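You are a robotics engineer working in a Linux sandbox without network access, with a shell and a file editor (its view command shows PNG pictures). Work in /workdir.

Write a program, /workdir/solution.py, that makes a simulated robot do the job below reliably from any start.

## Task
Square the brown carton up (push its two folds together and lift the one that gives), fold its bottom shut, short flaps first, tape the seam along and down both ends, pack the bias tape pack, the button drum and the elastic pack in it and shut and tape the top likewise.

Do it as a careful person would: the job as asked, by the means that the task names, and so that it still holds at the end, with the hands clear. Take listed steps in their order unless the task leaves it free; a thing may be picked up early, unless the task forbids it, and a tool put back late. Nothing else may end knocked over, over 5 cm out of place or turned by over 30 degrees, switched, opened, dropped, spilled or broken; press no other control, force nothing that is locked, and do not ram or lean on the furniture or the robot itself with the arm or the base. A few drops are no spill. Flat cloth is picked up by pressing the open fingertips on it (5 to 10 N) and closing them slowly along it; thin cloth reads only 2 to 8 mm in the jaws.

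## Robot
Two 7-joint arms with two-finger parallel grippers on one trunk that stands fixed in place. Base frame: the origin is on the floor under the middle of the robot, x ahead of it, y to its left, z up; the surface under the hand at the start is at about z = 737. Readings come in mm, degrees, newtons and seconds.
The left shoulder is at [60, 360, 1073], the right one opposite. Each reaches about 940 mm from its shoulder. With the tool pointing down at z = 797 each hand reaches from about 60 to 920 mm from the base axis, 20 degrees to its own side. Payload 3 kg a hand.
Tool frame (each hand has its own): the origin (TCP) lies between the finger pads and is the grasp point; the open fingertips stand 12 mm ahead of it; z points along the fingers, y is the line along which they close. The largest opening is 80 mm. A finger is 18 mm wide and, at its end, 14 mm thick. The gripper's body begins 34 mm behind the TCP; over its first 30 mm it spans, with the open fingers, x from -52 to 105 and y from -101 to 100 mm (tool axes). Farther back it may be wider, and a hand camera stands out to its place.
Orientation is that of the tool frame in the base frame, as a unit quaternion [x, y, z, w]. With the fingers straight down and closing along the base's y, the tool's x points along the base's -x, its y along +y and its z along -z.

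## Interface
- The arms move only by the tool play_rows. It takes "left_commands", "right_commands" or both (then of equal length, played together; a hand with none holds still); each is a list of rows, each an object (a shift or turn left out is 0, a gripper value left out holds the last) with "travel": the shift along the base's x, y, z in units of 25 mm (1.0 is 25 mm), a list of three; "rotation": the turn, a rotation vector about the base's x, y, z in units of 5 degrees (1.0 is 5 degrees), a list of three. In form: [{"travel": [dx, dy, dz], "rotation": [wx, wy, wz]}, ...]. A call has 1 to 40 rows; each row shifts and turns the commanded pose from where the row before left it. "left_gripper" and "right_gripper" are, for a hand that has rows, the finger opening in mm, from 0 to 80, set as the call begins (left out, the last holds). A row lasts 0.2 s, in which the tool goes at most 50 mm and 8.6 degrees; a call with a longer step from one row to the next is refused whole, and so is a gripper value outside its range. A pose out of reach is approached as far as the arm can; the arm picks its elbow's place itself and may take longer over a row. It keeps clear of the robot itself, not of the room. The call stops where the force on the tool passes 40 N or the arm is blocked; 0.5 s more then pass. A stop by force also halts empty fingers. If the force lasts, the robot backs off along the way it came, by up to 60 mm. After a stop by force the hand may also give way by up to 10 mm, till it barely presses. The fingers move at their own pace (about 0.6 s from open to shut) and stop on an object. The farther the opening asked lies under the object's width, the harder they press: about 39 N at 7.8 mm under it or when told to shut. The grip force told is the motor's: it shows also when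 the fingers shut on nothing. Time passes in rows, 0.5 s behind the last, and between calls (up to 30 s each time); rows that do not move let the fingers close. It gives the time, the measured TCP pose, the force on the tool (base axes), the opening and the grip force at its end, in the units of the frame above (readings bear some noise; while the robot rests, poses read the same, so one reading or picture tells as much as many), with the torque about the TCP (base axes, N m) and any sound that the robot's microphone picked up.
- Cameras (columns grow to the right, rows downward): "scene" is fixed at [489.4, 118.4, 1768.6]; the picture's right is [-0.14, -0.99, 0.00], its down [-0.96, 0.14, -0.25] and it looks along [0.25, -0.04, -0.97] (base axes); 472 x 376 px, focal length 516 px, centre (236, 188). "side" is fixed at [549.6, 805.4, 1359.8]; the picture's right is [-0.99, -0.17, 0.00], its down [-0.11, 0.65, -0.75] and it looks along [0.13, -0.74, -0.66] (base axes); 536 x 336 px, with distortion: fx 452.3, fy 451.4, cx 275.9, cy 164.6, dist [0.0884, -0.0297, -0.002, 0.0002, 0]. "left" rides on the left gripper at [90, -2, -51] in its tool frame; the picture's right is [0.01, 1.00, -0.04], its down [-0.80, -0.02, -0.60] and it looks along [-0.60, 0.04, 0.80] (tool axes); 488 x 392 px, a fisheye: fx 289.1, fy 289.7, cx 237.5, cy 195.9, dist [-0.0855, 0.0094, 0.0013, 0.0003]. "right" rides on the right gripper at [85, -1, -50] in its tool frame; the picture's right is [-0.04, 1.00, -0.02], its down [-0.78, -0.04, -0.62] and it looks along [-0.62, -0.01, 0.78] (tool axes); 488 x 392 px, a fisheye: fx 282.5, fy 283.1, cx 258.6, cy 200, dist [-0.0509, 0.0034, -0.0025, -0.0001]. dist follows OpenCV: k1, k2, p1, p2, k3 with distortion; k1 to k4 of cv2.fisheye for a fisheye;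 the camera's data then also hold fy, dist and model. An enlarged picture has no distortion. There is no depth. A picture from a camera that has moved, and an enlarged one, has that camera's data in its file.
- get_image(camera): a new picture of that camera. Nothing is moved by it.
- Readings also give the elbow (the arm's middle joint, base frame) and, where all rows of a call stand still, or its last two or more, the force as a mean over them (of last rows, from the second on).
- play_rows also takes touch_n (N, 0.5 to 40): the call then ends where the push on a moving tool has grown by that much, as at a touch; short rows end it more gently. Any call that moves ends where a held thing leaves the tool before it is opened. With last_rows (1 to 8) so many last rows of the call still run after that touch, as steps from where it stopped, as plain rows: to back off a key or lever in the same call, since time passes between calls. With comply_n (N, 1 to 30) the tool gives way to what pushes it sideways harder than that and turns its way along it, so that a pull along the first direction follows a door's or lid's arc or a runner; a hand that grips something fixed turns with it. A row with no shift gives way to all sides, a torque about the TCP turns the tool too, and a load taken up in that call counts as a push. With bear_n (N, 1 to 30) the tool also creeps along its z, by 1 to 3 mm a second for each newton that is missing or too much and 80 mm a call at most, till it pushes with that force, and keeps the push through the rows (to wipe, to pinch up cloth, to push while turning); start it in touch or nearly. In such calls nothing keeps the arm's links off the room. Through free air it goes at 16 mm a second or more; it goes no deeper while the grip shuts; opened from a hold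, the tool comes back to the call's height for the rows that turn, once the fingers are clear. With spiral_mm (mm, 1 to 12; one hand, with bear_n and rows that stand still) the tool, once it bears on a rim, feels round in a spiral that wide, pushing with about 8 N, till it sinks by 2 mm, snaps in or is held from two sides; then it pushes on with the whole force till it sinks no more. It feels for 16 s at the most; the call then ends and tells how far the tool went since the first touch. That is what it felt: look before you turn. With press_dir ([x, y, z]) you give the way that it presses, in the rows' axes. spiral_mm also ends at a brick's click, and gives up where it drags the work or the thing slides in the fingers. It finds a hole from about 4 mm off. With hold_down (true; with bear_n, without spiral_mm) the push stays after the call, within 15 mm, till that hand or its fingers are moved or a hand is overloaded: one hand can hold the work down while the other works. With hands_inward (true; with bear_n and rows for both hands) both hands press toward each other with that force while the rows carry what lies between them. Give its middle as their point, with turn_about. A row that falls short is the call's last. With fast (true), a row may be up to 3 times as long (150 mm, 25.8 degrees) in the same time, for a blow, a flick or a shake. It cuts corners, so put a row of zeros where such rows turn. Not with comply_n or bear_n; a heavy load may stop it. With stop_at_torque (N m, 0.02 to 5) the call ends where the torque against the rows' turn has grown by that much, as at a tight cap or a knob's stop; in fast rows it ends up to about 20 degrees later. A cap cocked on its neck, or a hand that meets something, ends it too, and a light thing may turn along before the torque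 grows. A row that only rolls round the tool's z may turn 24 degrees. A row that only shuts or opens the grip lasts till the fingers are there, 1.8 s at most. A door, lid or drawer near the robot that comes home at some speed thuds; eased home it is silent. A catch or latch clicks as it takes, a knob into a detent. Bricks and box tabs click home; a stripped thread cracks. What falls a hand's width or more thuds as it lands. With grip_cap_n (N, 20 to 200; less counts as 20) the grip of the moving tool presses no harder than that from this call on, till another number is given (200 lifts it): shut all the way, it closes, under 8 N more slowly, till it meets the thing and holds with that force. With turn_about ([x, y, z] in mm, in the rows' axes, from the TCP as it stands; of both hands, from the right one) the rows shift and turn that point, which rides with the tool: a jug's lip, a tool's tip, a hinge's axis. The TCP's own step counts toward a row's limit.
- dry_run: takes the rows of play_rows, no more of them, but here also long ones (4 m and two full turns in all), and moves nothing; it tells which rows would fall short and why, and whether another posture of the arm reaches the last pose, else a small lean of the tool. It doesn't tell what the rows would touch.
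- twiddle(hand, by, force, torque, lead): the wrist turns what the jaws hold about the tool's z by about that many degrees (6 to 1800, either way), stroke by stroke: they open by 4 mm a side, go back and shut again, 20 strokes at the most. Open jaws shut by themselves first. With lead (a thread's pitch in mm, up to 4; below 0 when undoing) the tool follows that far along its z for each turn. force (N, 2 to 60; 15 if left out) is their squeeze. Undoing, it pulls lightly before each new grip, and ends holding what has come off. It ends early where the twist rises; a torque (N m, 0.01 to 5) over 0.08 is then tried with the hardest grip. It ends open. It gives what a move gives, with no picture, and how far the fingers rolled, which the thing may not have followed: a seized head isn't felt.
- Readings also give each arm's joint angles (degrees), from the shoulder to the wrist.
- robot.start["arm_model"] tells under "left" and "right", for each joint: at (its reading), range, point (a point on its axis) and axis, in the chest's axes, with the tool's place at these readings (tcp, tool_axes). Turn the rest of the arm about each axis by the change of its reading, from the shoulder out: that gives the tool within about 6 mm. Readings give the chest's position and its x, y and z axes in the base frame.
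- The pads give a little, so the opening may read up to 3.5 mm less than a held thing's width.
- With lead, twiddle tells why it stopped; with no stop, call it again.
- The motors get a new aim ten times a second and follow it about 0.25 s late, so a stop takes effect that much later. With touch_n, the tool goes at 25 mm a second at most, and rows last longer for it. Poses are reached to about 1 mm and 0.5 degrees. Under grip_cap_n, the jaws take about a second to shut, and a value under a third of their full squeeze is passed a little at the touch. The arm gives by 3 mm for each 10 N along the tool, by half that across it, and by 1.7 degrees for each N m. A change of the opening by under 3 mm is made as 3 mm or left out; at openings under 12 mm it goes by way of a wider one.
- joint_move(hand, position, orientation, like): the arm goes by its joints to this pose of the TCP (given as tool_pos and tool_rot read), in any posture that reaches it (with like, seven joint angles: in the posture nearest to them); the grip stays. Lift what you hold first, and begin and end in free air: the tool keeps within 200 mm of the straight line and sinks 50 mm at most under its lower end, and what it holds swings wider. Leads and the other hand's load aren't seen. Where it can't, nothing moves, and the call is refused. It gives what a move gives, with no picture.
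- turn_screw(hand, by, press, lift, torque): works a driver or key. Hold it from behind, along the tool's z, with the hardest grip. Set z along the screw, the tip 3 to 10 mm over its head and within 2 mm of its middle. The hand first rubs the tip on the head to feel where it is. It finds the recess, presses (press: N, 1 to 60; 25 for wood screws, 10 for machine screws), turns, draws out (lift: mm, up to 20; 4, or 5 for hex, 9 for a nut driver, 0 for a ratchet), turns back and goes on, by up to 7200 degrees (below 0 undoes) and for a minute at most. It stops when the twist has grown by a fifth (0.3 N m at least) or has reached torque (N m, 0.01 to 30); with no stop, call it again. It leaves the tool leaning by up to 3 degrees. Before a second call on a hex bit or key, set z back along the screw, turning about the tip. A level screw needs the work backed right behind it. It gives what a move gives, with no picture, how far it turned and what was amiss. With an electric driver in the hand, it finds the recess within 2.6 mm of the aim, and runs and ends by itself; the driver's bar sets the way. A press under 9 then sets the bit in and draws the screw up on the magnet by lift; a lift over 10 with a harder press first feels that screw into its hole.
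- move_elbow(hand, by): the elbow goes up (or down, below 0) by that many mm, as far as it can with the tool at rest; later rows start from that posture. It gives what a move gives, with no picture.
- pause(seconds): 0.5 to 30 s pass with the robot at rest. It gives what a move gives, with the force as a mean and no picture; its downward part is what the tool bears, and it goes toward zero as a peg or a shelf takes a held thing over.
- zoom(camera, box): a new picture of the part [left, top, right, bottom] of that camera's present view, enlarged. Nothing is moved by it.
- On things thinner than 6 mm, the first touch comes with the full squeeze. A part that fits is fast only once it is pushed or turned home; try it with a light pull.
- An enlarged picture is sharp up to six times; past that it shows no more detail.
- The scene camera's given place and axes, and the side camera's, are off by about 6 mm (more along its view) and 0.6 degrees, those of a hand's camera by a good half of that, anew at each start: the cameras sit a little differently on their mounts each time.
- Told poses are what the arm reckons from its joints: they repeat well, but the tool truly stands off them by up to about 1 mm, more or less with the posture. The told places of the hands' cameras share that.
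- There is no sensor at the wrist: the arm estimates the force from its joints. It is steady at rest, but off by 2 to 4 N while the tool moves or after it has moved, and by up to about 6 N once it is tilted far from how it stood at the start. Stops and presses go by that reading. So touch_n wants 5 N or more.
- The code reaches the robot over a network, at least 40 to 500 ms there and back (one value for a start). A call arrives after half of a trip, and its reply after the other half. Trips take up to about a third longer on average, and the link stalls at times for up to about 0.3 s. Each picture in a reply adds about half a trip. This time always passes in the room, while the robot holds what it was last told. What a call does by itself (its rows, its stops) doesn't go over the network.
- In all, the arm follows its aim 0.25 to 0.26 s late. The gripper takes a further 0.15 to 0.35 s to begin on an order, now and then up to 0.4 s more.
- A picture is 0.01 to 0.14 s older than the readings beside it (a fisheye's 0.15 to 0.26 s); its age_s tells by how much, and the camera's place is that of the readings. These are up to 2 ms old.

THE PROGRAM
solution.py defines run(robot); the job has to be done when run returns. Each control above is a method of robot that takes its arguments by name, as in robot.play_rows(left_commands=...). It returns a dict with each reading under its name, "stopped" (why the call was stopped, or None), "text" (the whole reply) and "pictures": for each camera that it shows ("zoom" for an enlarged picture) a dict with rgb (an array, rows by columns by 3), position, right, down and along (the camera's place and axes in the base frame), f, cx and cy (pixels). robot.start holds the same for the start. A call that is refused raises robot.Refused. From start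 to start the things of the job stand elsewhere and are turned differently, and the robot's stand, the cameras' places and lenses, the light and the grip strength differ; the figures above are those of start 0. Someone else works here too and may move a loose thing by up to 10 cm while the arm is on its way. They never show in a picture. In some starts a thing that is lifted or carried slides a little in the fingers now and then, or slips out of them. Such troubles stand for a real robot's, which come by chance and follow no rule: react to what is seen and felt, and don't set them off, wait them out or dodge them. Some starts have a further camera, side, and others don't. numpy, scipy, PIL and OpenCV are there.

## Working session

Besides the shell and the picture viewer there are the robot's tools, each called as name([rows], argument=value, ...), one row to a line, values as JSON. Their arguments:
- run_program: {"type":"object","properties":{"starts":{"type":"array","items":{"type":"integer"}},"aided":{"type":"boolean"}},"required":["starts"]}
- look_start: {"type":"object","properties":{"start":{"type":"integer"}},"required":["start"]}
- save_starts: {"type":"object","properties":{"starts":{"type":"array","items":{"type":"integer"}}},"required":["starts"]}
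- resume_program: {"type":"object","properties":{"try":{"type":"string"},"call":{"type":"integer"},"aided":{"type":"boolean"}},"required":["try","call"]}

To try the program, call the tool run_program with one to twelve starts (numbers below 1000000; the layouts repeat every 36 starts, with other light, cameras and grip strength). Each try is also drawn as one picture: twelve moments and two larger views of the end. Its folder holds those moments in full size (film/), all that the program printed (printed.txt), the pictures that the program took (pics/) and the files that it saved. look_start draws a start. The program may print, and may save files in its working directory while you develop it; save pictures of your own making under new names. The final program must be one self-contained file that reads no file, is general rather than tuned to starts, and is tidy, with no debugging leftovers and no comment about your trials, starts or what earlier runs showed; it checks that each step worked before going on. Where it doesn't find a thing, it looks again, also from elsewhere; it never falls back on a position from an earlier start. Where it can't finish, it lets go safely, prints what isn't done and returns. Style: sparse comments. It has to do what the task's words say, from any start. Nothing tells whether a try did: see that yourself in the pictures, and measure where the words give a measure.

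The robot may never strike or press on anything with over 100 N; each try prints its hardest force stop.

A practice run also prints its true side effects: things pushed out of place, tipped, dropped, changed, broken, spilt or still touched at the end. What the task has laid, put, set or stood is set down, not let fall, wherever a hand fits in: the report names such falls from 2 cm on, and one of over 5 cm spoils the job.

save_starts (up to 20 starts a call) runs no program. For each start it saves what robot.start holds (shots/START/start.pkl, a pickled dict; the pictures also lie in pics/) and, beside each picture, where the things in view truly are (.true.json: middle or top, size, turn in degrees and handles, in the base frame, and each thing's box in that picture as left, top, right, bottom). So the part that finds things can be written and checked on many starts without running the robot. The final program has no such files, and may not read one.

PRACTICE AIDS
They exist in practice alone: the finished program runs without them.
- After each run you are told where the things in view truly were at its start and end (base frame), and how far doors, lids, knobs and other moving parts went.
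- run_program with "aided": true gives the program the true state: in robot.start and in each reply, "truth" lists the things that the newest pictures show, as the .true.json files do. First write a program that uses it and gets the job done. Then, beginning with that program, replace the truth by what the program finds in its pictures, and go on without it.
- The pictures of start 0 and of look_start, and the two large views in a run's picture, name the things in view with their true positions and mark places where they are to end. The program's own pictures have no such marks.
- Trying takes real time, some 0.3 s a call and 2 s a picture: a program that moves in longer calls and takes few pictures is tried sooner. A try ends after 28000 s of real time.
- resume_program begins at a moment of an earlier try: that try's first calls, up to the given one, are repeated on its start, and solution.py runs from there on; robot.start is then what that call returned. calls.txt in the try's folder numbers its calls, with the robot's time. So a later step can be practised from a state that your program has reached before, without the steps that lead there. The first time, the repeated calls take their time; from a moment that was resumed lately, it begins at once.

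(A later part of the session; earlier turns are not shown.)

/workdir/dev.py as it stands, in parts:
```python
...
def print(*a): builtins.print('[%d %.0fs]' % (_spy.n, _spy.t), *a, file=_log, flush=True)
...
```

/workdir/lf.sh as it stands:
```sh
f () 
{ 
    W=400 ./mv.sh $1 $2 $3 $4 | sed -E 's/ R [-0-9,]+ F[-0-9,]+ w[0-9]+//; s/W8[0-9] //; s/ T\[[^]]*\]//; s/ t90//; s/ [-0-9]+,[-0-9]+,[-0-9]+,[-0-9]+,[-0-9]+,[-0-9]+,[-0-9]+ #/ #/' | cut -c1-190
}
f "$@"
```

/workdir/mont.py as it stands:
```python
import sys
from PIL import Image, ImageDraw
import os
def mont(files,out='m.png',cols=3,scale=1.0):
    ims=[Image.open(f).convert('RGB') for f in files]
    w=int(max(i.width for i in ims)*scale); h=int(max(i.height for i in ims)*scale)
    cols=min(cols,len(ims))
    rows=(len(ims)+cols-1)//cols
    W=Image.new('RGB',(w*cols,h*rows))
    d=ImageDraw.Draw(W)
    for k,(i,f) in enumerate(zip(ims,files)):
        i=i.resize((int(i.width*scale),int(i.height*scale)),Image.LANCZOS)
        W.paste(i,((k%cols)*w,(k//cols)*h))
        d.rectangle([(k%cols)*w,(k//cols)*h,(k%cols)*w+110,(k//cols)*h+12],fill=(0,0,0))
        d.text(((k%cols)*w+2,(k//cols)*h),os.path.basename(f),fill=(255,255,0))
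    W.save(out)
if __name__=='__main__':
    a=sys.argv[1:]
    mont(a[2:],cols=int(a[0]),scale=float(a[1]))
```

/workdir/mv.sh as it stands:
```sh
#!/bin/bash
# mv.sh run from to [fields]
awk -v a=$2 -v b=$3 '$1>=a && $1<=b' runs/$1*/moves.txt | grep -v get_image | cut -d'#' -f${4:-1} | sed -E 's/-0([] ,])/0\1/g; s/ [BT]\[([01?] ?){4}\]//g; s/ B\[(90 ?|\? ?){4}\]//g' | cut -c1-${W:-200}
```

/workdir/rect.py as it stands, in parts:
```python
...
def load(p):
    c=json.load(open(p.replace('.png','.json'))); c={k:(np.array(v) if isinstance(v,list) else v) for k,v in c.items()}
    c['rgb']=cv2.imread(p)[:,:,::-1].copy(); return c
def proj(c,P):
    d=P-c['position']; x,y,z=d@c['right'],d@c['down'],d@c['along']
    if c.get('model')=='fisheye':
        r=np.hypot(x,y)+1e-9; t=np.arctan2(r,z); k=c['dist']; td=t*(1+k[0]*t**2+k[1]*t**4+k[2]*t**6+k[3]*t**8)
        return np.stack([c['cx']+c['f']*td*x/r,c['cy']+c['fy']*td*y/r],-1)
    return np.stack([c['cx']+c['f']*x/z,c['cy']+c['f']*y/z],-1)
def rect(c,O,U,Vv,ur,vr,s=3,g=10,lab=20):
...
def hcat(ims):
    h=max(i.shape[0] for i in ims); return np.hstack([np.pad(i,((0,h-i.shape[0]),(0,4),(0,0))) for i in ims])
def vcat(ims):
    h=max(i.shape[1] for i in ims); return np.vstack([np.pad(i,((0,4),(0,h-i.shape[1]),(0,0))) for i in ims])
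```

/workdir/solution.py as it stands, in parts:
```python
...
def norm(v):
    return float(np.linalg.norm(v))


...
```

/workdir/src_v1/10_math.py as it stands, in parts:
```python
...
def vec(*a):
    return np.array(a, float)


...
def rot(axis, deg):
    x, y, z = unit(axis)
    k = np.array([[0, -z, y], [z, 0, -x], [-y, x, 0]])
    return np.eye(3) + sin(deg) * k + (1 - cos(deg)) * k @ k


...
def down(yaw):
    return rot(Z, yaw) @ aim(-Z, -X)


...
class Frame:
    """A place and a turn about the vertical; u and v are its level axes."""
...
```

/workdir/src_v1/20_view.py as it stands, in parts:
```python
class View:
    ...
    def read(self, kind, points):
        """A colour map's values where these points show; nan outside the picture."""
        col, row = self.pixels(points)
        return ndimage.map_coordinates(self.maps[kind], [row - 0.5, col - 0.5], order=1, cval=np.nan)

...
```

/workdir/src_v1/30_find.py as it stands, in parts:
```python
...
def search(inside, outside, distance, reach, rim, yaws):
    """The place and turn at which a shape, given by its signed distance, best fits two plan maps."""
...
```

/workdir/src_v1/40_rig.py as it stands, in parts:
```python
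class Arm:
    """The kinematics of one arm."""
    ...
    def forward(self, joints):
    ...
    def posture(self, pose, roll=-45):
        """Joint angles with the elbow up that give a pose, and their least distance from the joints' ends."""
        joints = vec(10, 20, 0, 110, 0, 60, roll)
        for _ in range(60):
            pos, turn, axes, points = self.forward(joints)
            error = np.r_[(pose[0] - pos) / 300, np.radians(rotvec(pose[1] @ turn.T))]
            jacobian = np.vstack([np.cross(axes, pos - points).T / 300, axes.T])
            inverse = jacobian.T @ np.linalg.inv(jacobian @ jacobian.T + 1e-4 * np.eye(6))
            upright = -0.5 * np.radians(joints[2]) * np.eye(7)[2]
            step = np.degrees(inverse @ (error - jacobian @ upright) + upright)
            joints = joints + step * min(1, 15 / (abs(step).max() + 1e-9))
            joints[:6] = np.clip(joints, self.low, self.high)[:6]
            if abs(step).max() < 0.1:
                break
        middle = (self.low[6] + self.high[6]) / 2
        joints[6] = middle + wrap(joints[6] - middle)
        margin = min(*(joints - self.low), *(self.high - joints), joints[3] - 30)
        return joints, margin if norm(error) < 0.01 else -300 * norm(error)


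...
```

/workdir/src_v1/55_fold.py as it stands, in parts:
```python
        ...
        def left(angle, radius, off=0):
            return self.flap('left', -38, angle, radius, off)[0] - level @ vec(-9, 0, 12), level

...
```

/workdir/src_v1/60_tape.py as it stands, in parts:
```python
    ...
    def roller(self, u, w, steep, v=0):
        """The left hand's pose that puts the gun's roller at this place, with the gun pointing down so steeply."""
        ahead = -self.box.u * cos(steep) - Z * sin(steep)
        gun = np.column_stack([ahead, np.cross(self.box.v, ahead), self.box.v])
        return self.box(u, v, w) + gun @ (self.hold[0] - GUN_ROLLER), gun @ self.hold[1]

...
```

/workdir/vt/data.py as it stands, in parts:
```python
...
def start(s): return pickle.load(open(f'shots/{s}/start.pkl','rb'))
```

```bash
cd /workdir && sleep 1; echo 52; bash lf.sh 080_start52 100 114 1,2,4; echo 62; bash lf.sh 080_start62 110 121 1,2,4; tail -12 runs/080_start62/calls.txt | cut -c1-150
```

```text
52
102 grip_gun L 823,525,812 F0,0,1 w56 box 547,114,860 y14  # -6,54,-8,80,19,29,-23 # 
103 grip_gun L 822,524,767 F-1,1,1 w56 box 547,114,860 y14  # -6,60,-7,78,19,27,-24 # 
104 grip_gun L 823,524,767 F-2,1,1 w30 box 547,114,860 y14  # -6,60,-7,78,19,27,-24 # c-42,18,18 h47,0,-10 piv18 pry11 M15,-3,-3
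105 grip_gun L 841,525,767 F-3,0,0 w31 box 547,114,860 y14  # -6,63,-8,71,18,30,-22 # c-26,17,12 h62,0,-16 piv18 pry11 M11,-15,12
106 grip_gun L 840,525,768 F0,-1,0 w22 box 547,114,860 y14  # -6,63,-8,71,19,30,-22 # c-28,18,14 h61,0,-15 piv18 pry11 M-6,-23,10
107 grip_gun L 822,524,866 F0,0,-5 w22 box 547,114,860 y14  # -5,48,-9,82,17,34,-22 # c-27,17,13 h62,0,-15 piv17 pry11 M32,36,4
108 roll L 552,348,1023 F0,1,-3 w22 box 547,114,860 y14  # -16,4,-5,135,74,82,41 # c-27,18,14 h62,0,-15 piv18 pry10 M13,4,14
109 roll L 511,220,1024 F-1,4,-1 w24 box 547,114,860 y14 heard: thud # -7,-6,4,147,88,70,40 # c-146,-17,48 h-54,-12,21 piv16 pry-3 M42,5,36
110 roll L 449,221,1123 F0,2,-5 w22 box 547,114,860 y14  # -8,-30,2,156,82,74,56 # c-147,16,48 h-58,0,23 piv16 pry10 M-3,10,31
111 roll L 374,73,1038 F-1,1,-5 w22 box 547,114,860 y14  # 6,-30,24,166,117,59,42 # c-156,17,11 h-63,0,8 piv2 pry10 M11,39,15
112 roll L 402,80,1039 F-4,-2,1 w22 box 547,114,860 y14  # 3,-25,23,162,113,59,42 # c-156,22,11 h-63,2,8 piv2 pry12 M19,11,-27
113 roll L 408,82,1039 F-5,-1,2 w22 box 548,114,860 y14  # 3,-23,22,161,112,59,42 # c-155,26,10 h-63,3,7 piv2 pry14 M23,-3,-42
114 roll L 416,83,1039 F-5,-2,4 w22 box 548,114,860 y14  # 1,-22,23,160,111,60,42 # c-155,29,9 h-63,5,7 piv1 pry15 M26,0,-28
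62
110 fetch_gun L 724,426,900 F0,2,3 w56 box 550,104,866 y14  # 4,27,-9,115,4,20,6 # 
113 grip_gun L 720,423,817 F-2,1,3 w56 box 550,104,866 y14  # 2,37,-7,114,6,12,5 # 
114 grip_gun L 720,423,772 F0,0,1 w56 box 550,104,866 y14  # 1,43,-6,112,6,8,4 # 
115 grip_gun L 720,424,772 F0,1,2 w30 box 550,104,866 y14  # 1,43,-6,112,6,8,4 # c-41,17,17 h48,0,-12 piv18 pry10 M6,-15,-2
116 grip_gun L 738,427,772 F-3,2,3 w30 box 550,104,866 y14  # 0,45,-6,108,6,10,4 # c-27,18,13 h62,0,-16 piv18 pry10 M29,-21,3
117 grip_gun L 738,428,772 F-1,2,2 w22 box 550,104,866 y14  # 0,45,-6,107,6,10,4 # c-27,17,13 h62,0,-16 piv18 pry10 M31,-11,9
118 grip_gun L 720,423,872 F-1,1,-2 w22 box 550,104,866 y14  # 3,30,-8,115,4,18,5 # c-28,18,13 h61,0,-17 piv18 pry11 M27,11,-0
119 roll L 550,337,1028 F-3,1,-1 w22 box 550,104,866 y14  # -19,2,-1,136,75,80,41 # c-27,17,13 h62,0,-17 piv19 pry10 M22,-30,5
120 roll L 508,257,1028 F-3,2,3 w26 B[90 90 86 86] box 550,104,866 y14 heard: thud | stopped in row 10 (left hand): the force on the tool passed its limit at 40 N  # -13,-7,4,148,83,74,41 # 
112 242.1 s get_image
113 244.8 s play_rows
114 247.4 s play_rows
115 249.7 s play_rows
116 251.3 s play_rows
117 253.6 s play_rows
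118 255.4 s play_rows
119 260.3 s play_rows
120 262.8 s play_rows
121 262.9 s get_image
122 263.1 s get_image
123 263.3 s get_image
```

```bash
cd /workdir && python3 mont.py 3 0.85 $(ls runs/080_start37/pics/*left.png | tail -1) $(ls runs/080_start44/pics/*left.png | tail -1) $(ls runs/080_start52/pics/*left.png | tail -1) $(ls runs/080_start52/pics/*right.png | tail -1) $(ls runs/080_start62/pics/*right.png | tail -1) $(ls runs/080_start62/pics/*scene.png | tail -1); grep -l "left the tool\|thud" runs/*/moves.txt | tr '\n' ' '
```

```text
runs/035_start37/moves.txt runs/036_start37/moves.txt runs/042_start37/moves.txt runs/047_start37/moves.txt runs/048_start50/moves.txt runs/049_start37/moves.txt runs/052_start37/moves.txt runs/052_start39/moves.txt runs/052_start49/moves.txt runs/056_start37/moves.txt runs/066_start37/moves.txt runs/076_start49/moves.txt runs/077_start49/moves.txt runs/080_start52/moves.txt runs/080_start62/moves.txt 
```

View /workdir/m.png

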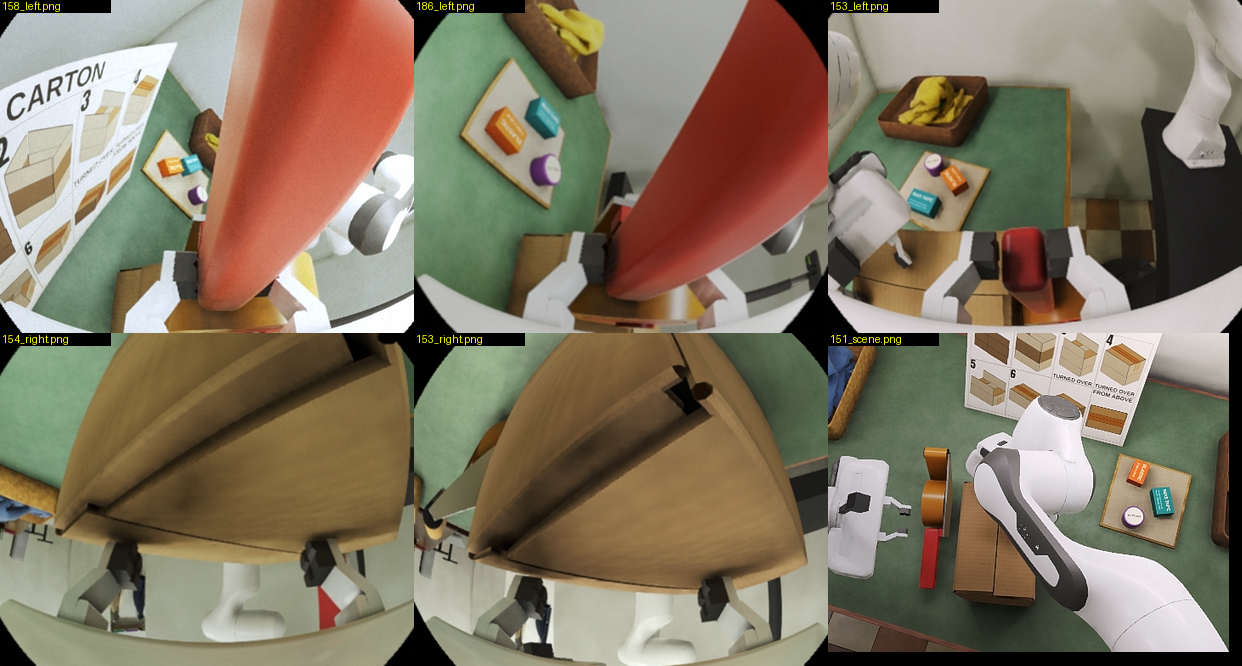

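```bash
cd /workdir && for f in $(grep -l "left the tool\|thud" runs/*/moves.txt); do echo "## $f"; grep -B1 "left the tool\|thud" $f | sed -E 's/ R [-0-9,]+ F[-0-9,]+ w[0-9]+//; s/W8[0-9] //; s/ [TB]\[[^]]*\]//g; s/ t90//' | awk -F'#' '{split($3,a,"|"); print substr($1,1,150) "#" a[1] "#" substr($4,1,36)}' | head -4; done; echo; for d in runs/0[4-8]*; do n=$(grep -c "piv" $d/moves.txt 2>/dev/null); [ "${n:-0}" -gt 6 ] && echo -n "${d#runs/} "; done | sed 's/_start/:/g'
```

```text
## runs/035_start37/moves.txt
82 open_tube L 370,309,764 F-1,1,3 w40 W25 flat 384,114,749 y-87 t0  # tape 610,-323,774 y-122 t0 #
83 open_tube L 370,310,764 F-0,1,1 w40 W28 flat 385,114,749 y-86 t0 stopped in row 1 (right hand): the held thing left the tool # tape 610,-323,774 y-122 t0 #
--##
92 open_tube L 366,378,978 F-2,1,-1 w40 W108 flat 385,116,749 y-86 t0  # tape 610,-323,774 y-122 t0 #
## runs/036_start37/moves.txt
55 open_tube L 407,159,769 F-1,7,1 w40 W63 flat 385,-37,752 y-96 t2  # tape 610,-323,774 y-122 t0 #
56 open_tube L 407,160,769 F-1,2,-0 w40 flat 385,-40,749 y-96 t0 stopped in row 4 (right hand): the held thing left the tool # tape 610,-323,774 y-122 t0 #
## runs/042_start37/moves.txt
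150 tape L 550,352,1097 F0,1,-5 w22 box 528,44,873 y13  # tape 584,378,1078 y13 t20 #
151 roll L 432,172,1117 F-2,-0,-1 w0 box 528,44,873 y13 heard: thud | stopped in row 16 (left hand): the held thing left the tool # tape 610,-323,774 y-122 t0 #
## runs/047_start37/moves.txt
141  L 342,71,1090 F-1,-1,-4 w22 box 528,44,873 y13  # tape 326,49,1053 y-89 t110 #
142  L 507,293,1097 F-0,1,0 w0 box 530,44,873 y12 heard: thud | stopped in row 13 (left hand): the held thing left the tool # tape 353,243,774 y71 t175 #
## runs/048_start50/moves.txt
52  L 540,131,880 F1,1,-4 w22 W2 flat 504,116,744 y-135 t0  # tape 583,148,877 y0 t1 #
53  L 541,399,881 F1,-2,0 w0 W2 flat 504,116,744 y-135 t0 heard: thud | stopped in row 11 (left hand): the held thing left the tool # tape 575,321,775 y43 t176 #
## runs/049_start37/moves.txt
166 roll L 437,284,1038 F-1,-0,-3 w22 box 602,-16,873 y-21  # tape 414,317,974 y99 t51 # c-27,18,68 h22,0,-12 piv58 pry11 M1
167 return_gun L 482,320,993 F-2,-1,1 w0 box 602,-16,873 y-21 heard: thud | stopped in row 5 (left hand): the held thing left the tool # tape 470,197,777 y49 t1 # 
## runs/052_start37/moves.txt
41 open_tube L 406,159,770 F-0,9,3 w40 W66 flat 387,-37,751 y-95 t1  # tape 610,-323,774 y-122 t0 # 
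42 open_tube L 406,160,769 F-1,4,-0 w40 flat 387,-40,749 y-95 t0 stopped in row 4 (right hand): the held thing left the tool # tape 610,-323,774 y-122 t0 # 
## runs/052_start39/moves.txt
41 open_tube L 492,254,766 F-2,10,4 w40 W65 flat 483,57,748 y-94 t2  # tape 705,-201,770 y-10 t0 # 
42 open_tube L 492,255,765 F-2,3,-1 w40 flat 482,54,745 y-94 t0 stopped in row 4 (right hand): the held thing left the tool # tape 705,-201,770 y-10 t0 # 
## runs/052_start49/moves.txt
41 open_tube L 495,268,767 F-1,9,-0 w40 W64 flat 497,71,750 y-90 t2  # tape 785,-204,771 y-92 t0 # 
42 open_tube L 495,268,767 F0,4,-1 w40 flat 497,68,747 y-90 t0 stopped in row 4 (right hand): the held thing left the tool # tape 785,-204,771 y-92 t0 # 
## runs/056_start37/moves.txt
118  L 739,94,1036 F0,-1,-5 w22 box 532,54,873 y10  # tape 720,88,1004 y177 t89 # c-31,17,12 h60,-0,-11 piv14 pry10 M
119 roll L 440,270,1142 F0,0,0 w0 box 534,37,873 y18 heard: thud | stopped in row 15 (left hand): the held thing left the tool # tape 610,-323,774 y-122 t0 # 
## runs/066_start37/moves.txt
88 open_tube L 401,175,769 F0,8,-0 w40 flat 382,-24,749 y-95 t0  # tape 610,-323,774 y-122 t0 # 
89 open_tube L 402,190,804 F-1,1,1 w40 W68 flat 384,7,751 y-95 t1 stopped in row 3 (right hand): the held thing left the tool # tape 610,-323,774 y-122 t0 # 
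--##
128 open_tube L 410,173,769 F-1,8,1 w40 flat 386,-26,749 y-97 t0  # tape 610,-323,774 y-122 t0 # 
## runs/076_start49/moves.txt
132 tape L 611,130,1042 F-0,2,-4 w22 box 399,60,871 y20  # tape 594,120,1013 y-168 t89 # c-28,17,14 h62,0,-14 piv17 pry10 M3
133 roll L 472,336,1098 F0,-1,1 w0 box 402,49,871 y21 heard: thud | stopped in row 18 (left hand): the held thing left the tool # tape 421,191,783 y21 t10 # 
## runs/077_start49/moves.txt
90 roll L 503,300,1139 F-0,0,-3 w22  # tape 487,291,1108 y14 # c-28,18,13 h62,-0,-15 piv17 pry11 M
91 roll L 498,293,1143 F-1,1,1 w0 heard: thud | stopped in row 3 (left hand): the held thing left the tool # tape 447,308,786 y32 t175 # 
## runs/080_start52/moves.txt
108 roll L 552,348,1023 F-0,1,-3 w22 box 547,114,860 y14  # tape 536,339,993 y-49 t91 # c-27,18,14 h62,0,-15 piv18 pry10 M1
109 roll L 511,220,1024 F-1,4,-1 w24 box 547,114,860 y14 heard: thud # tape 529,221,871 y16 t89 # c-146,-17,48 h-54,-12,21 piv16 pry-
## runs/080_start62/moves.txt
119 roll L 550,337,1028 F-3,1,-1 w22 box 550,104,866 y14  # tape 535,329,998 y-46 t91 # c-27,17,13 h62,0,-17 piv19 pry10 M2
120 roll L 508,257,1028 F-3,2,3 w26 box 550,104,866 y14 heard: thud | stopped in row 10 (left hand): the force on the tool passed its limit at 40 N  # tape 571,268,797 y14 t92 # c-219,-63,73 h-221,33,72 piv168 pry

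049:37 050:37 051:109 051:37 051:73 052:37 052:39 052:48 052:49 053:37 054:37 055:37 056:37 057:37 058:37 059:37 061:37 062:37 063:37 064:37 065:39 072:37 072:43 074:43 074:49 074:50 076:49 078:41 079:41 079:43 079:50 080:37 080:44 080:47 080:49 080:51 080:52 
```

```bash
cd /workdir && cat > /tmp/s.py <<'EOF'
import re,glob,numpy as np
for f in sorted(glob.glob('runs/0[5-8]*/moves.txt')):
    prev=None
    for l in open(f):
        m=re.search(r' c([-\d,]+) h([-\d,]+) piv(-?\d+) pry(-?\d+)',l); w=re.search(r' w(\d+) R',l)
        if not m or not w or int(w[1])>28: 
            if 'get_image' not in l: prev=None
            continue
        c=np.array(eval(m[1])+eval(m[2]),float)
        if prev is not None and abs(c-prev)[[0,2]].max()>=5: print(f[5:17],l.split()[0],l.split()[1],prev.astype(int),c.astype(int),'rip' in l)
        prev=c
EOF
python3 /tmp/s.py | cut -c1-120 | tail -30; grep -h "left the tool" runs/077_start49/moves.txt | cut -c1-50; bash lf.sh 077_start49 85 91 1,4; bash lf.sh 076_start49 128 133 1,4
```

```text
054_start37/ 123 L [-28  24  10  59 -12  -5] [-34  17  10  58  -1  -4] False
080_start52/ 109 roll [-27  18  14  62   0 -15] [-146  -17   48  -54  -12   21] False
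080_start52/ 111 roll [-147   16   48  -58    0   23] [-156   17   11  -63    0    8] False
080_start52/ 115 roll [-155   29    9  -63    5    7] [-155   25   19  -63    3   11] False
080_start52/ 116 roll [-155   25   19  -63    3   11] [-155   29   30  -64    4   16] False
080_start62/ 120 roll [-27  17  13  62   0 -17] [-219  -63   73 -221   33   72] False
91 roll L 498,293,1143 F-1,1,1 w0 R 490,-127,1046 
89 roll L 595,118,1138 F0,2,-4 w22  # c-28,18,13 h61,0,-14 piv17 pry11 M19,-31,-3
90 roll L 503,300,1139 F0,0,-3 w22  # c-28,18,13 h62,0,-15 piv17 pry11 M25,-42,6
91 roll L 498,293,1143 F-1,1,1 w0 heard: thud | stopped in row 3 (left hand): the held thing left the tool # 
128 roll L 658,147,965 F5,3,-3 w23 box 399,60,871 y20 heard: rip # c-28,16,13 h62,3,-14 piv17 pry8 M80,17,48
129 roll L 678,151,959 F0,2,-2 w22 box 399,60,871 y20  # c-28,17,13 h61,0,-14 piv17 pry11 M50,6,-0
130 roll L 611,131,1042 F0,3,-4 w22 box 399,60,871 y20 heard: snap # c-29,17,13 h61,0,-14 piv17 pry10 M30,-31,-8
131 tape L 611,130,1042 F-1,2,-4 w22 box 399,60,871 y20  # c-28,18,13 h62,0,-14 piv17 pry11 M34,-26,-9
132 tape L 611,130,1042 F0,2,-4 w22 box 399,60,871 y20  # c-28,17,14 h62,0,-14 piv17 pry10 M31,-26,-3
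133 roll L 472,336,1098 F0,-1,1 w0 box 402,49,871 y21 heard: thud | stopped in row 18 (left hand): the held thing left the tool # 
```

```bash
cd /workdir && cat mock.py | head -70; cat rect.py | head -30; grep -h "left_gripper_force" -r runs/080_start44/*.txt | head -2; ls shots | wc -l
```

```text
"""Kinematic dry run of the whole job with ideal vision. mock.py lay(x,y,yaw) fold(x,y) tape(x,y)"""
import sys,pickle,subprocess,types,glob,numpy as np
import kin
exec('\n\n'.join(open(f).read() for f in sorted(glob.glob('/workdir/src/*.py'))))
np.set_printoptions(precision=0,suppress=True,linewidth=200)
S=pickle.load(open('shots/0/start.pkl','rb'))
class Mock:
    class Refused(Exception): pass
    def __init__(s):
        s.start=S; s.q={h:np.array(S[h+'_joint angles']) for h in HANDS}; s.c={h:kin.fk(h,s.q[h])[:2] for h in HANDS}; s.w={h:80 for h in HANDS}; s.t=0; s.bad={}; s.n=0
    def reply(s,stop=None):
        r={'stopped':stop,'text':'heard: rip, rip, rip, rip, snap'}; s.t+=.8; s.n+=1
        for h in HANDS: r.update({h+'_tool_pos':s.c[h][0],h+'_tool_rot':Rotation.from_matrix(s.c[h][1]).as_quat(),h+'_wrist_force':Y*(15 if h=='left' else -15),h+'_grip_width':s.w[h],h+'_ft_torque':[0,0,0],h+'_joint angles':s.q[h]})
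        return r
    def where(s):
        f=sys._getframe(1); o=[]
        while f:
            if isinstance(f.f_locals.get('self'),Job): o.append('%s:%d'%(f.f_code.co_name,f.f_lineno))
            f=f.f_back
        return o[0] if not o[0].startswith(('travel','insist','roll','veer','squeeze')) else o[1]
    def note(s,k,v,x):
        k=(s.where(),k)
        if k not in s.bad or v<s.bad[k][0]: s.bad[k]=(round(v),x)
    def play_rows(s,**k):
        hs=[h for h in HANDS if h+'_commands' in k]; n=len(k[hs[0]+'_commands']); assert n<=40
        for h in hs:
            if h+'_gripper' in k: s.w[h]=k[h+'_gripper'] or {'pin':3.3,'gri':22,'pic':44}.get(s.where()[:3],0)
        for i in range(n):
            s.t+=.2
            for h in hs:
                r=k[h+'_commands'][i]; d=np.array(r['travel'])*25; w=np.array(r.get('rotation',[0,0,0]))*5.; assert norm(d)<=50 and norm(w)<=8.6
                s.c[h]=(s.c[h][0]+d,Rotation.from_rotvec(np.radians(w)).as_matrix()@s.c[h][1])
                if i%2 and i<n-1: continue
                s.q[h],e=kin.ik(h,*s.c[h],s.q[h],6); lo,hi=np.array(kin.AM[h]['range']).T; lo[3]=22; m=np.minimum(s.q[h]-lo,hi-s.q[h])
                if e>3: s.note(h+' reach',-e,s.q[h])
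                elif m.min()<8: s.note(h+' j%d'%(m.argmin()+1),m.min(),s.q[h])
            if i%3==0 or i==n-1:
                g=kin.gap(*(kin.spheres(h,s.q[h]) for h in HANDS))
                if g<3:
                    A,B=(kin.spheres(h,s.q[h]) for h in HANDS); D=np.linalg.norm(A[:,None,:3]-B[None,:,:3],axis=2)-A[:,None,3]-B[None,:,3]; a,b=np.unravel_index(D.argmin(),D.shape); s.note('gap',g,'%d %s %d %s %s'%(a,A[a],b,B[b],s.q['left']))
        if s.where().startswith('feel'): h=hs[0]; s.c[h]=(vec(*s.c[h][0][:2],740+12.4+(10.5 if s.w[h]==0 else 0)),s.c[h][1]); return s.reply('touch')
        return s.reply()
    def joint_move(s,hand,position,orientation,like):
        s.c[hand]=(np.array(position),Rotation.from_quat(orientation).as_matrix()); s.q[hand],e=kin.ik(hand,*s.c[hand],like); s.t+=3
        if e>3: s.note(hand+' jm',-e,like)
        return s.reply()
    def pause(s,seconds): return s.reply()
def trial(lay,fold,tape,gun=(700,480,10),board=(700,-200)):
    m=Mock(); j=Job(m); G=globals(); j.rig.look=lambda c:None
    j.lay_at=j.flat=Frame(*lay,740); j.fold_at=Frame(*fold,-90,740); j.tape_at=Frame(*tape,14,740); j.turn_at=Frame(tape[0]-30,tape[1],10,740); j.gun=Frame(*gun,740)
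    j.bench=object.__new__(Bench); j.bench.gaps=np.full(PLAN.shape[:2],99.); j.bench.edge=320; j.bench.slope=0
    G.update(fit_flat=lambda v,g:g,fit_tube=lambda v,g:(g,77),fit_box=lambda v,g,*a:(g,0),find_gun=lambda *a:j.gun,spot_goods=lambda *a:1,
      fit_goods=lambda v,n,s,t:(Frame(board[0]+{'bi':0,'bu':-45,'el':45}[n[:2]],board[1]+{'bi':-45}.get(n[:2],45),40,751),GOODS[n][1][0]))
    if 'stubs' in G: stubs(j)
    j.overview()
    for name,step in j.steps()[1:]: step()
    print('##',lay,fold,tape,'t',round(m.t),'calls',m.n)
    for k,v in m.bad.items(): print('  ',*k,*v)
if __name__=='__main__':
    for a in eval(sys.argv[1]) if len(sys.argv)>1 else [((485,60,-90),(470,110),(560,110))]: trial(*a)
import json,numpy as np,cv2
def load(p):
    c=json.load(open(p.replace('.png','.json'))); c={k:(np.array(v) if isinstance(v,list) else v) for k,v in c.items()}
    c['rgb']=cv2.imread(p)[:,:,::-1].copy(); return c
def proj(c,P):
    d=P-c['position']; x,y,z=d@c['right'],d@c['down'],d@c['along']
    if c.get('model')=='fisheye':
        r=np.hypot(x,y)+1e-9; t=np.arctan2(r,z); k=c['dist']; td=t*(1+k[0]*t**2+k[1]*t**4+k[2]*t**6+k[3]*t**8)
        return np.stack([c['cx']+c['f']*td*x/r,c['cy']+c['fy']*td*y/r],-1)
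    return np.stack([c['cx']+c['f']*x/z,c['cy']+c['f']*y/z],-1)
def rect(c,O,U,Vv,ur,vr,s=3,g=10,lab=20):
    u=np.arange(ur[0],ur[1],1/s); v=np.arange(vr[1],vr[0],-1/s)
    uu,vv=np.meshgrid(u,v); P=np.array(O)+uu[...,None]*np.array(U)+vv[...,None]*np.array(Vv)
    m=proj(c,P).astype(np.float32); im=cv2.remap(c['rgb'],m[...,0],m[...,1],cv2.INTER_CUBIC)[:,:,::-1].copy()
    ov=im.copy()
    if g:
      for a in range(int(np.ceil(ur[0]/g))*g,int(ur[1]),g):
        x=int((a-ur[0])*s); cv2.line(ov,(x,0),(x,im.shape[0]),(255,255,0),1)
      for a in range(int(np.ceil(vr[0]/g))*g,int(vr[1]),g):
        y=int((vr[1]-a)*s); cv2.line(ov,(0,y),(im.shape[1],y),(255,255,0),1)
      im=cv2.addWeighted(im,.7,ov,.3,0)
    for a in range(int(np.ceil(ur[0]/lab))*lab,int(ur[1]),lab): cv2.putText(im,str(a),(int((a-ur[0])*s)-8,12),0,.4,(0,0,255),1)
    for a in range(int(np.ceil(vr[0]/lab))*lab,int(vr[1]),lab): cv2.putText(im,str(a),(0,int((vr[1]-a)*s)+4),0,.4,(0,0,255),1)
    return im
def hcat(ims):
    h=max(i.shape[0] for i in ims); return np.hstack([np.pad(i,((0,h-i.shape[0]),(0,4),(0,0))) for i in ims])
def vcat(ims):
    h=max(i.shape[1] for i in ims); return np.vstack([np.pad(i,((0,4),(0,h-i.shape[1]),(0,0))) for i in ims])
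36
```

```bash
cd /workdir && cat > /tmp/k.py <<'EOF'
import pickle,glob,json,numpy as np
exec('\n\n'.join(open(f).read() for f in sorted(glob.glob('/workdir/src/*.py'))))
np.set_printoptions(precision=0,suppress=True,linewidth=200)
S=pickle.load(open('shots/0/start.pkl','rb')); A=Arm(S['arm_model']['left'],vec(*S['chest position']))
G={}
for i in range(36):
    for f in glob.glob(f'shots/{i}/pics/*.true.json')+glob.glob(f'shots/{i}/*.true.json'):
        T=json.load(open(f)); T=T if isinstance(T,list) else T.get('things',T)
        for t in T:
            if t['name']=='red tape gun': G[i]=t
o=[]
for i,t in sorted(G.items()):
    g=Frame(*t['handles'][0][:2],t['yaw'],740); g=Frame(*g(48,0,0)[:2],t['yaw'],740)
    q,m=A.posture((g(18,0,33),rot(g.v,-18)@down(g.yaw+180)))
    o.append('%d (%.0f,%.0f,%.0f) j5-7 %s'%(i,*g.state[:3],q[4:]))
print('\n'.join(' | '.join(o[i:i+3]) for i in range(0,len(o),3)))
for flip in (0,180):
  for bx,pl in (((550,100),(20,-55,90,109)),((550,100),(-150,-39,92,0)),((550,100),(138,-20,37,0)),((395,60),(116,0,12,0)),((450,120),(116,0,12,0)),((450,120),(116,-37,0,0))):
    for top in (913,840):
        j=object.__new__(Job); j.box=Frame(*bx,14,top); j.hold=(vec(12,0,33),rot(Y,-17)@down(flip))
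        print(flip,bx,pl,A.posture(j.roller(*pl))[0],end=' ')
    print()
EOF
python3 /tmp/k.py
```

```text
1 (541,368,20) j5-7 [-85.   3. -86.] | 4 (658,411,3) j5-7 [ -14.    3. -171.] | 5 (733,462,25) j5-7 [ -20.   15. -147.]
8 (545,599,-13) j5-7 [ 19.   3. 119.] | 9 (565,370,11) j5-7 [ -74.   -0. -106.] | 10 (690,437,-22) j5-7 [ 30.  13. 124.]
12 (729,298,8) j5-7 [ -19.   13. -151.] | 14 (573,458,0) j5-7 [ -37.   -4. -162.] | 18 (650,424,-7) j5-7 [  -2.    3. -195.]
19 (641,490,2) j5-7 [  -4.    3. -190.] | 22 (609,459,8) j5-7 [ -29.   -1. -159.] | 23 (722,397,-6) j5-7 [   7.   11. -196.]
25 (609,301,0) j5-7 [ -46.    1. -135.] | 30 (756,410,-3) j5-7 [   6.   15. -192.] | 32 (642,464,10) j5-7 [ -19.    2. -165.]
35 (611,465,16) j5-7 [ -40.    1. -141.]
0 (550, 100) (20, -55, 90, 109) [ -1.  -7.  -0. 148.  89.  69.  42.] 0 (550, 100) (20, -55, 90, 109) [ -1.   4.  -0. 147.  93.  69.  31.] 
0 (550, 100) (-150, -39, 92, 0) [ 34. -27.   0. 164. 118.  45.  37.] 0 (550, 100) (-150, -39, 92, 0) [ 32. -14.   0. 164. 125.  53.  23.] 
0 (550, 100) (138, -20, 37, 0) [ -0.  47.   0.  74.  81.  85. 114.] 0 (550, 100) (138, -20, 37, 0) [ -0.  54.   0.  72.  82.  84. 109.] 
0 (395, 60) (116, 0, 12, 0) [  2.  33.   0. 106.  87.  87. 120.] 0 (395, 60) (116, 0, 12, 0) [  2.  41.   0. 103.  88.  87. 114.] 
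0 (450, 120) (116, 0, 12, 0) [ -4.  41.   0.  93.  83.  92. 125.] 0 (450, 120) (116, 0, 12, 0) [ -4.  49.   0.  89.  83.  91. 120.] 
0 (450, 120) (116, -37, 0, 0) [ -4.  52.   0.  85.  85.  95. 132.] 0 (450, 120) (116, -37, 0, 0) [ -4.  62.   0.  79.  84.  94. 129.] 
180 (550, 100) (20, -55, 90, 109) [  -1.   -7.   -0.  148.   89.   69. -138.] 180 (550, 100) (20, -55, 90, 109) [  -1.    4.    0.  147.   93.   69. -149.] 
180 (550, 100) (-150, -39, 92, 0) [  34.  -27.    0.  164.  118.   45. -143.] 180 (550, 100) (-150, -39, 92, 0) [  32.  -14.    0.  164.  125.   53. -157.] 
180 (550, 100) (138, -20, 37, 0) [ -0.  47.   0.  74.  81.  85. -66.] 180 (550, 100) (138, -20, 37, 0) [ -0.  54.   0.  72.  82.  84. -71.] 
180 (395, 60) (116, 0, 12, 0) [  2.  33.   0. 106.  87.  87. -60.] 180 (395, 60) (116, 0, 12, 0) [  2.  41.   0. 103.  88.  87. -66.] 
180 (450, 120) (116, 0, 12, 0) [ -4.  41.   0.  93.  83.  92. -55.] 180 (450, 120) (116, 0, 12, 0) [ -4.  49.   0.  89.  83.  91. -60.] 
180 (450, 120) (116, -37, 0, 0) [ -4.  52.   0.  85.  85.  95. -48.] 180 (450, 120) (116, -37, 0, 0) [ -4.  62.   0.  79.  84.  94. -51.] 
```

```bash
cd /workdir && cat > /tmp/k.py <<'EOF'
import pickle,glob,json,numpy as np
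src='\n\n'.join(open(f).read() for f in sorted(glob.glob('/workdir/src/*.py'))).replace("np.radians(joints[2]) *","np.radians(joints[2]-J3) *")
exec(src)
np.set_printoptions(precision=0,suppress=True,linewidth=200)
S=pickle.load(open('shots/0/start.pkl','rb')); A=Arm(S['arm_model']['left'],vec(*S['chest position']))
def q(bx,yaw,pl,top=913,lean=17):
    j=object.__new__(Job); j.box=Frame(*bx,yaw,top); j.hold=(vec(12,0,33),rot(Y,-lean)@down(0)); return A.posture(j.roller(*pl))[0]
for J3 in (-60,-40,-20,0,20): r=q((420,100),14,(116,0,12,0)); print(J3,r,A.forward(r)[3][3])
J3=0
for bx in ((385,60),(450,60),(450,130),(500,100),(550,100)):
    print(bx,[[int(q(bx,yaw,(116,0,12,0),913,lean)[6]) for yaw in (14,25,35,45)] for lean in (17,5)])
for yaw in (14,25,35):
  for bx in ((550,50),(550,100),(550,150),(600,100)): print(yaw,bx,q(bx,yaw,(-145,-39,92,0)),q(bx,yaw,(-122,28,92,0)))
EOF
python3 /tmp/k.py
```

```text
-60 [ 44.  56. -59. 102. 119. 122. 127.] [ 314.  212. 1216.]
-40 [ 30.  44. -40. 101. 103. 109. 123.] [ 315.  273. 1258.]
-20 [ 15.  38. -20. 100.  93.  99. 122.] [ 314.  323. 1275.]
0 [ -2.  36.   0. 100.  84.  90. 122.] [ 313.  368. 1280.]
20 [-18.  38.  20. 101.  76.  82. 123.] [ 311.  413. 1275.]
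(385, 60) [[118, 114, 109, 105], [113, -179, -161, -113]]
(450, 60) [[124, 119, 114, -171], [119, -195, -173, -101]]
(450, 130) [[124, 119, 115, 111], [119, 114, -184, -90]]
(500, 100) [[130, 124, 119, -185], [124, 118, -191, -86]]
(550, 100) [[-221, 130, 123, 117], [130, 123, 116, -76]]
14 (550, 50) [ 41. -20.   0. 157. 126.  41.  33.] [ 40. -26.   0. 153. 113.  37.  48.]
14 (550, 100) [ 34. -27.   0. 163. 117.  45.  38.] [ 31. -32.   0. 159. 105.  43.  52.]
14 (550, 150) [ 24. -32.   0. 168. 107.  51.  42.] [ 21. -38.   0. 164.  97.  51.  55.]
14 (600, 100) [ 28. -18.   0. 156. 113.  49.  38.] [ 26. -24.   0. 152. 103.  47.  51.]
25 (550, 50) [ 48. -15.   0. 151. 149.  32.  20.] [ 47. -21.   0. 147. 136.  24.  34.]
25 (550, 100) [ 42. -22.   0. 158. 141.  34.  25.] [ 41. -28.   0. 154. 127.  28.  41.]
25 (550, 150) [ 36. -29.   0. 164. 131.  37.  32.] [ 34. -35.   0. 160. 116.  32.  48.]
25 (600, 100) [ 37. -15.   0. 152. 134.  37.  29.] [ 36. -21.   0. 148. 122.  32.  43.]
35 (550, 50) [ 49. -10.   1. 144. 164.  28.   4.] [ 49. -15.   0. 139. 162.  18.  13.]
35 (550, 100) [ 46. -16.   0. 151. 164.  29.  10.] [ 45. -22.   0. 147. 152.  19.  22.]
35 (550, 150) [ 41. -23.   0. 158. 154.  30.  17.] [ 40. -29.   0. 153. 141.  21.  31.]
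35 (600, 100) [ 42. -10.   0. 145. 155.  30.  16.] [ 41. -16.   0. 141. 143.  22.  28.]
```

```bash
cd /workdir && cat > /tmp/s.py <<'EOF'
import re,glob,numpy as np
n=0
for f in sorted(glob.glob('runs/0[4-8]*/moves.txt')):
    prev=None
    for l in open(f):
        m=re.search(r' c([-\d,]+) h([-\d,]+) piv(-?\d+) pry(-?\d+)',l); w=re.search(r' w(\d+) R',l); p=re.search(r'L ([-\d,]+) F',l)
        if not m or not w or int(w[1])>28: 
            if 'get_image' not in l: prev=None
            continue
        c=np.array(eval(m[1])+(int(m[3]),int(m[4])),float); P=np.array(eval(p[1]))
        if prev is not None and np.linalg.norm(P-PP)>70:
            n+=1
            if abs(c-prev)[[0,2]].max()>=3: print(f[5:17],l.split()[0],l.split()[1],PP,P,prev.astype(int),c.astype(int),'rip' in l)
        prev=c; PP=P
print(n)
EOF
python3 /tmp/s.py | cut -c1-140 | tail -30; grep -l "def fit_gun_in_hand" runs/*/solution.py | tail -1
```

```text
049_start37/ 130 roll [ 440  265 1048] [ 460  150 1047] [-39  17  18  20  10] [-44  17   9   6  11] False
049_start37/ 166 roll [ 440  266 1152] [ 437  284 1038] [-65  18  -2 -10  11] [-27  18  68  58  11] False
052_start37/ 117 extra [ 445  269 1036] [ 463  154 1036] [-26  18  14  20  11] [-29  17  11  15  10] False
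053_start37/ 149 roll [ 441  270 1144] [ 437  297 1040] [-30  17  12  15  11] [-29  17  16  20  11] False
072_start37/ 105 roll [ 486  308 1037] [ 512  196 1037] [-26  17  16  21  11] [-28  17  13  15  11] False
072_start37/ 126 roll [ 600  104 1048] [ 442  364 1040] [-30  17  13  15  10] [-27  18  17  22  11] False
074_start43/ 132 roll [ 665  128 1034] [ 496  382 1028] [-29  13  13  17   2] [-26  18  12  17  11] False
080_start37/ 127 roll [ 630  111 1112] [ 803  153 1073] [-34  16  12  13   8] [-37  14  12  12   5] False
080_start52/ 109 roll [ 552  348 1023] [ 511  220 1024] [-27  18  14  18  10] [-146  -17   48   16   -3] False
080_start52/ 111 roll [ 449  221 1123] [ 374   73 1038] [-147   16   48   16   10] [-156   17   11    2   10] False
080_start62/ 120 roll [ 550  337 1028] [ 508  257 1028] [-27  17  13  19  10] [-219  -63   73  168  -89] False
267
```

```bash
cd /workdir && grep "find_gun" runs/080_start62/log.txt | cut -c1-100; ls runs/080_start62/pics/*left.png | tail -3; cat > /tmp/r.py <<'EOF'
from rect import *
import glob,re
exec(open('src/10_math.py').read())
l=[x for x in open('runs/080_start62/log.txt') if 'find_gun' in x][-1]
g=Frame(*eval(re.search(r'\(.*?\)',l)[0]))
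ps=sorted(glob.glob('runs/080_start62/pics/*left.png'))
a=rect(load(ps[-2]),g(0,0,4),g.u,g.v,(-130,240),(-70,110),s=2.6,g=20)
b=rect(load(ps[-2]),g(0,0,55),g.u,g.v,(-130,240),(-70,110),s=2.6,g=20)
cv2.imwrite('m.png',vcat([a,b]))
EOF
PYTHONPATH=$PYTHONPATH:. python3 /tmp/r.py; grep -h -A12 '"red tape gun"' shots/14/pics/*scene.true.json | tr -d ' \n' | cut -c1-500
```

```text
[10 8s]    find_gun (724.3,426.3,13.5,737.0) ~ tape 776,-222,764 y-158 t0 | button 717,-164,766 y-81
[112 242s]    find_gun (720.9,423.7,12.7,739.3) ~ tape 760,450,768 y12 t0 | tape 776,-222,764 y-158 
runs/080_start62/pics/136_left.png
runs/080_start62/pics/141_left.png
runs/080_start62/pics/152_left.png
{"time_s":0.0,"things":[{"name":"biastapepack","centre":[639.0,-140.0,767.0],"size":[71.0,45.0,30.0],"yaw":-154.0,"tilt":0,"foot_top_z":[752.0,782.0],"box":[311,173,342,210]},{"name":"browncartoninside","top":[526.0,200.0,820.0],"size":[208.0,138.0],"yaw":-135.0},{"name":"buttondrum","centre":[680.0,-214.0,767.0],"size":[51.0,51.0,31.0],"yaw":-156.0,"tilt":0,"foot_top_z":[752.0,783.0],"box":[349,168,374,193]},{"name":"elasticpack","centre":[572.0,-218.0,766.0],"size":[60.0,40.0,28.0],"yaw":-69.0
```

View /workdir/m.png

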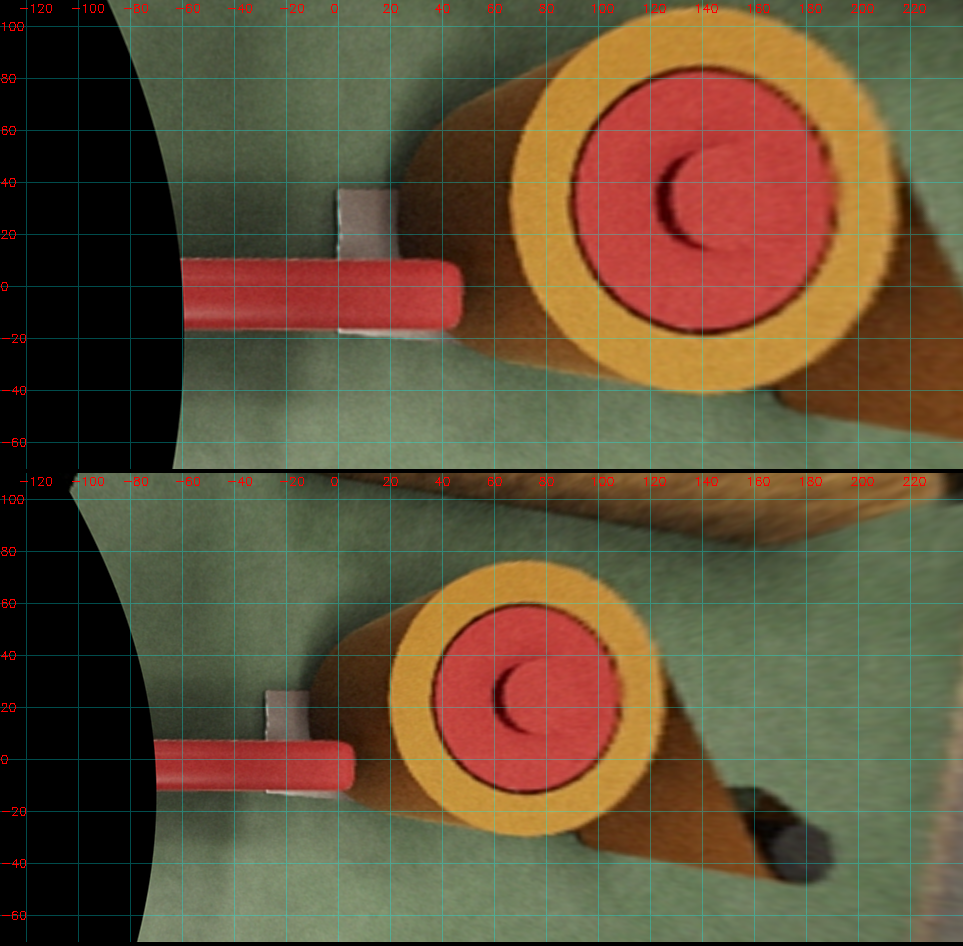

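```bash
cd /workdir && python3 - <<'EOF'
import cv2,glob,numpy as np
from rect import *
o=[]
for r,P in (('048_start50',(575,321,775)),('077_start49',(447,308,786)),('080_start62',(551,265,789))):
    f=sorted(glob.glob(f'runs/{r}/pics/*scene.png'))[-1]; g=sorted(glob.glob(f'runs/{r}/film/*.png'))[-1]
    c=load(f); x,y=proj(c,np.array(P,float)).astype(int); im=cv2.imread(g); print(im.shape,x,y)
    o.append(cv2.resize(im[max(y-100,0):y+100,max(x-85,0):x+85],None,fx=2,fy=2,interpolation=cv2.INTER_CUBIC))
cv2.imwrite('m.png',hcat(o))
EOF
```

```text
(400, 640, 3) 176 191Traceback (most recent call last):
  File "<stdin>", line 5, in <module>
IndexError: list index out of range
```

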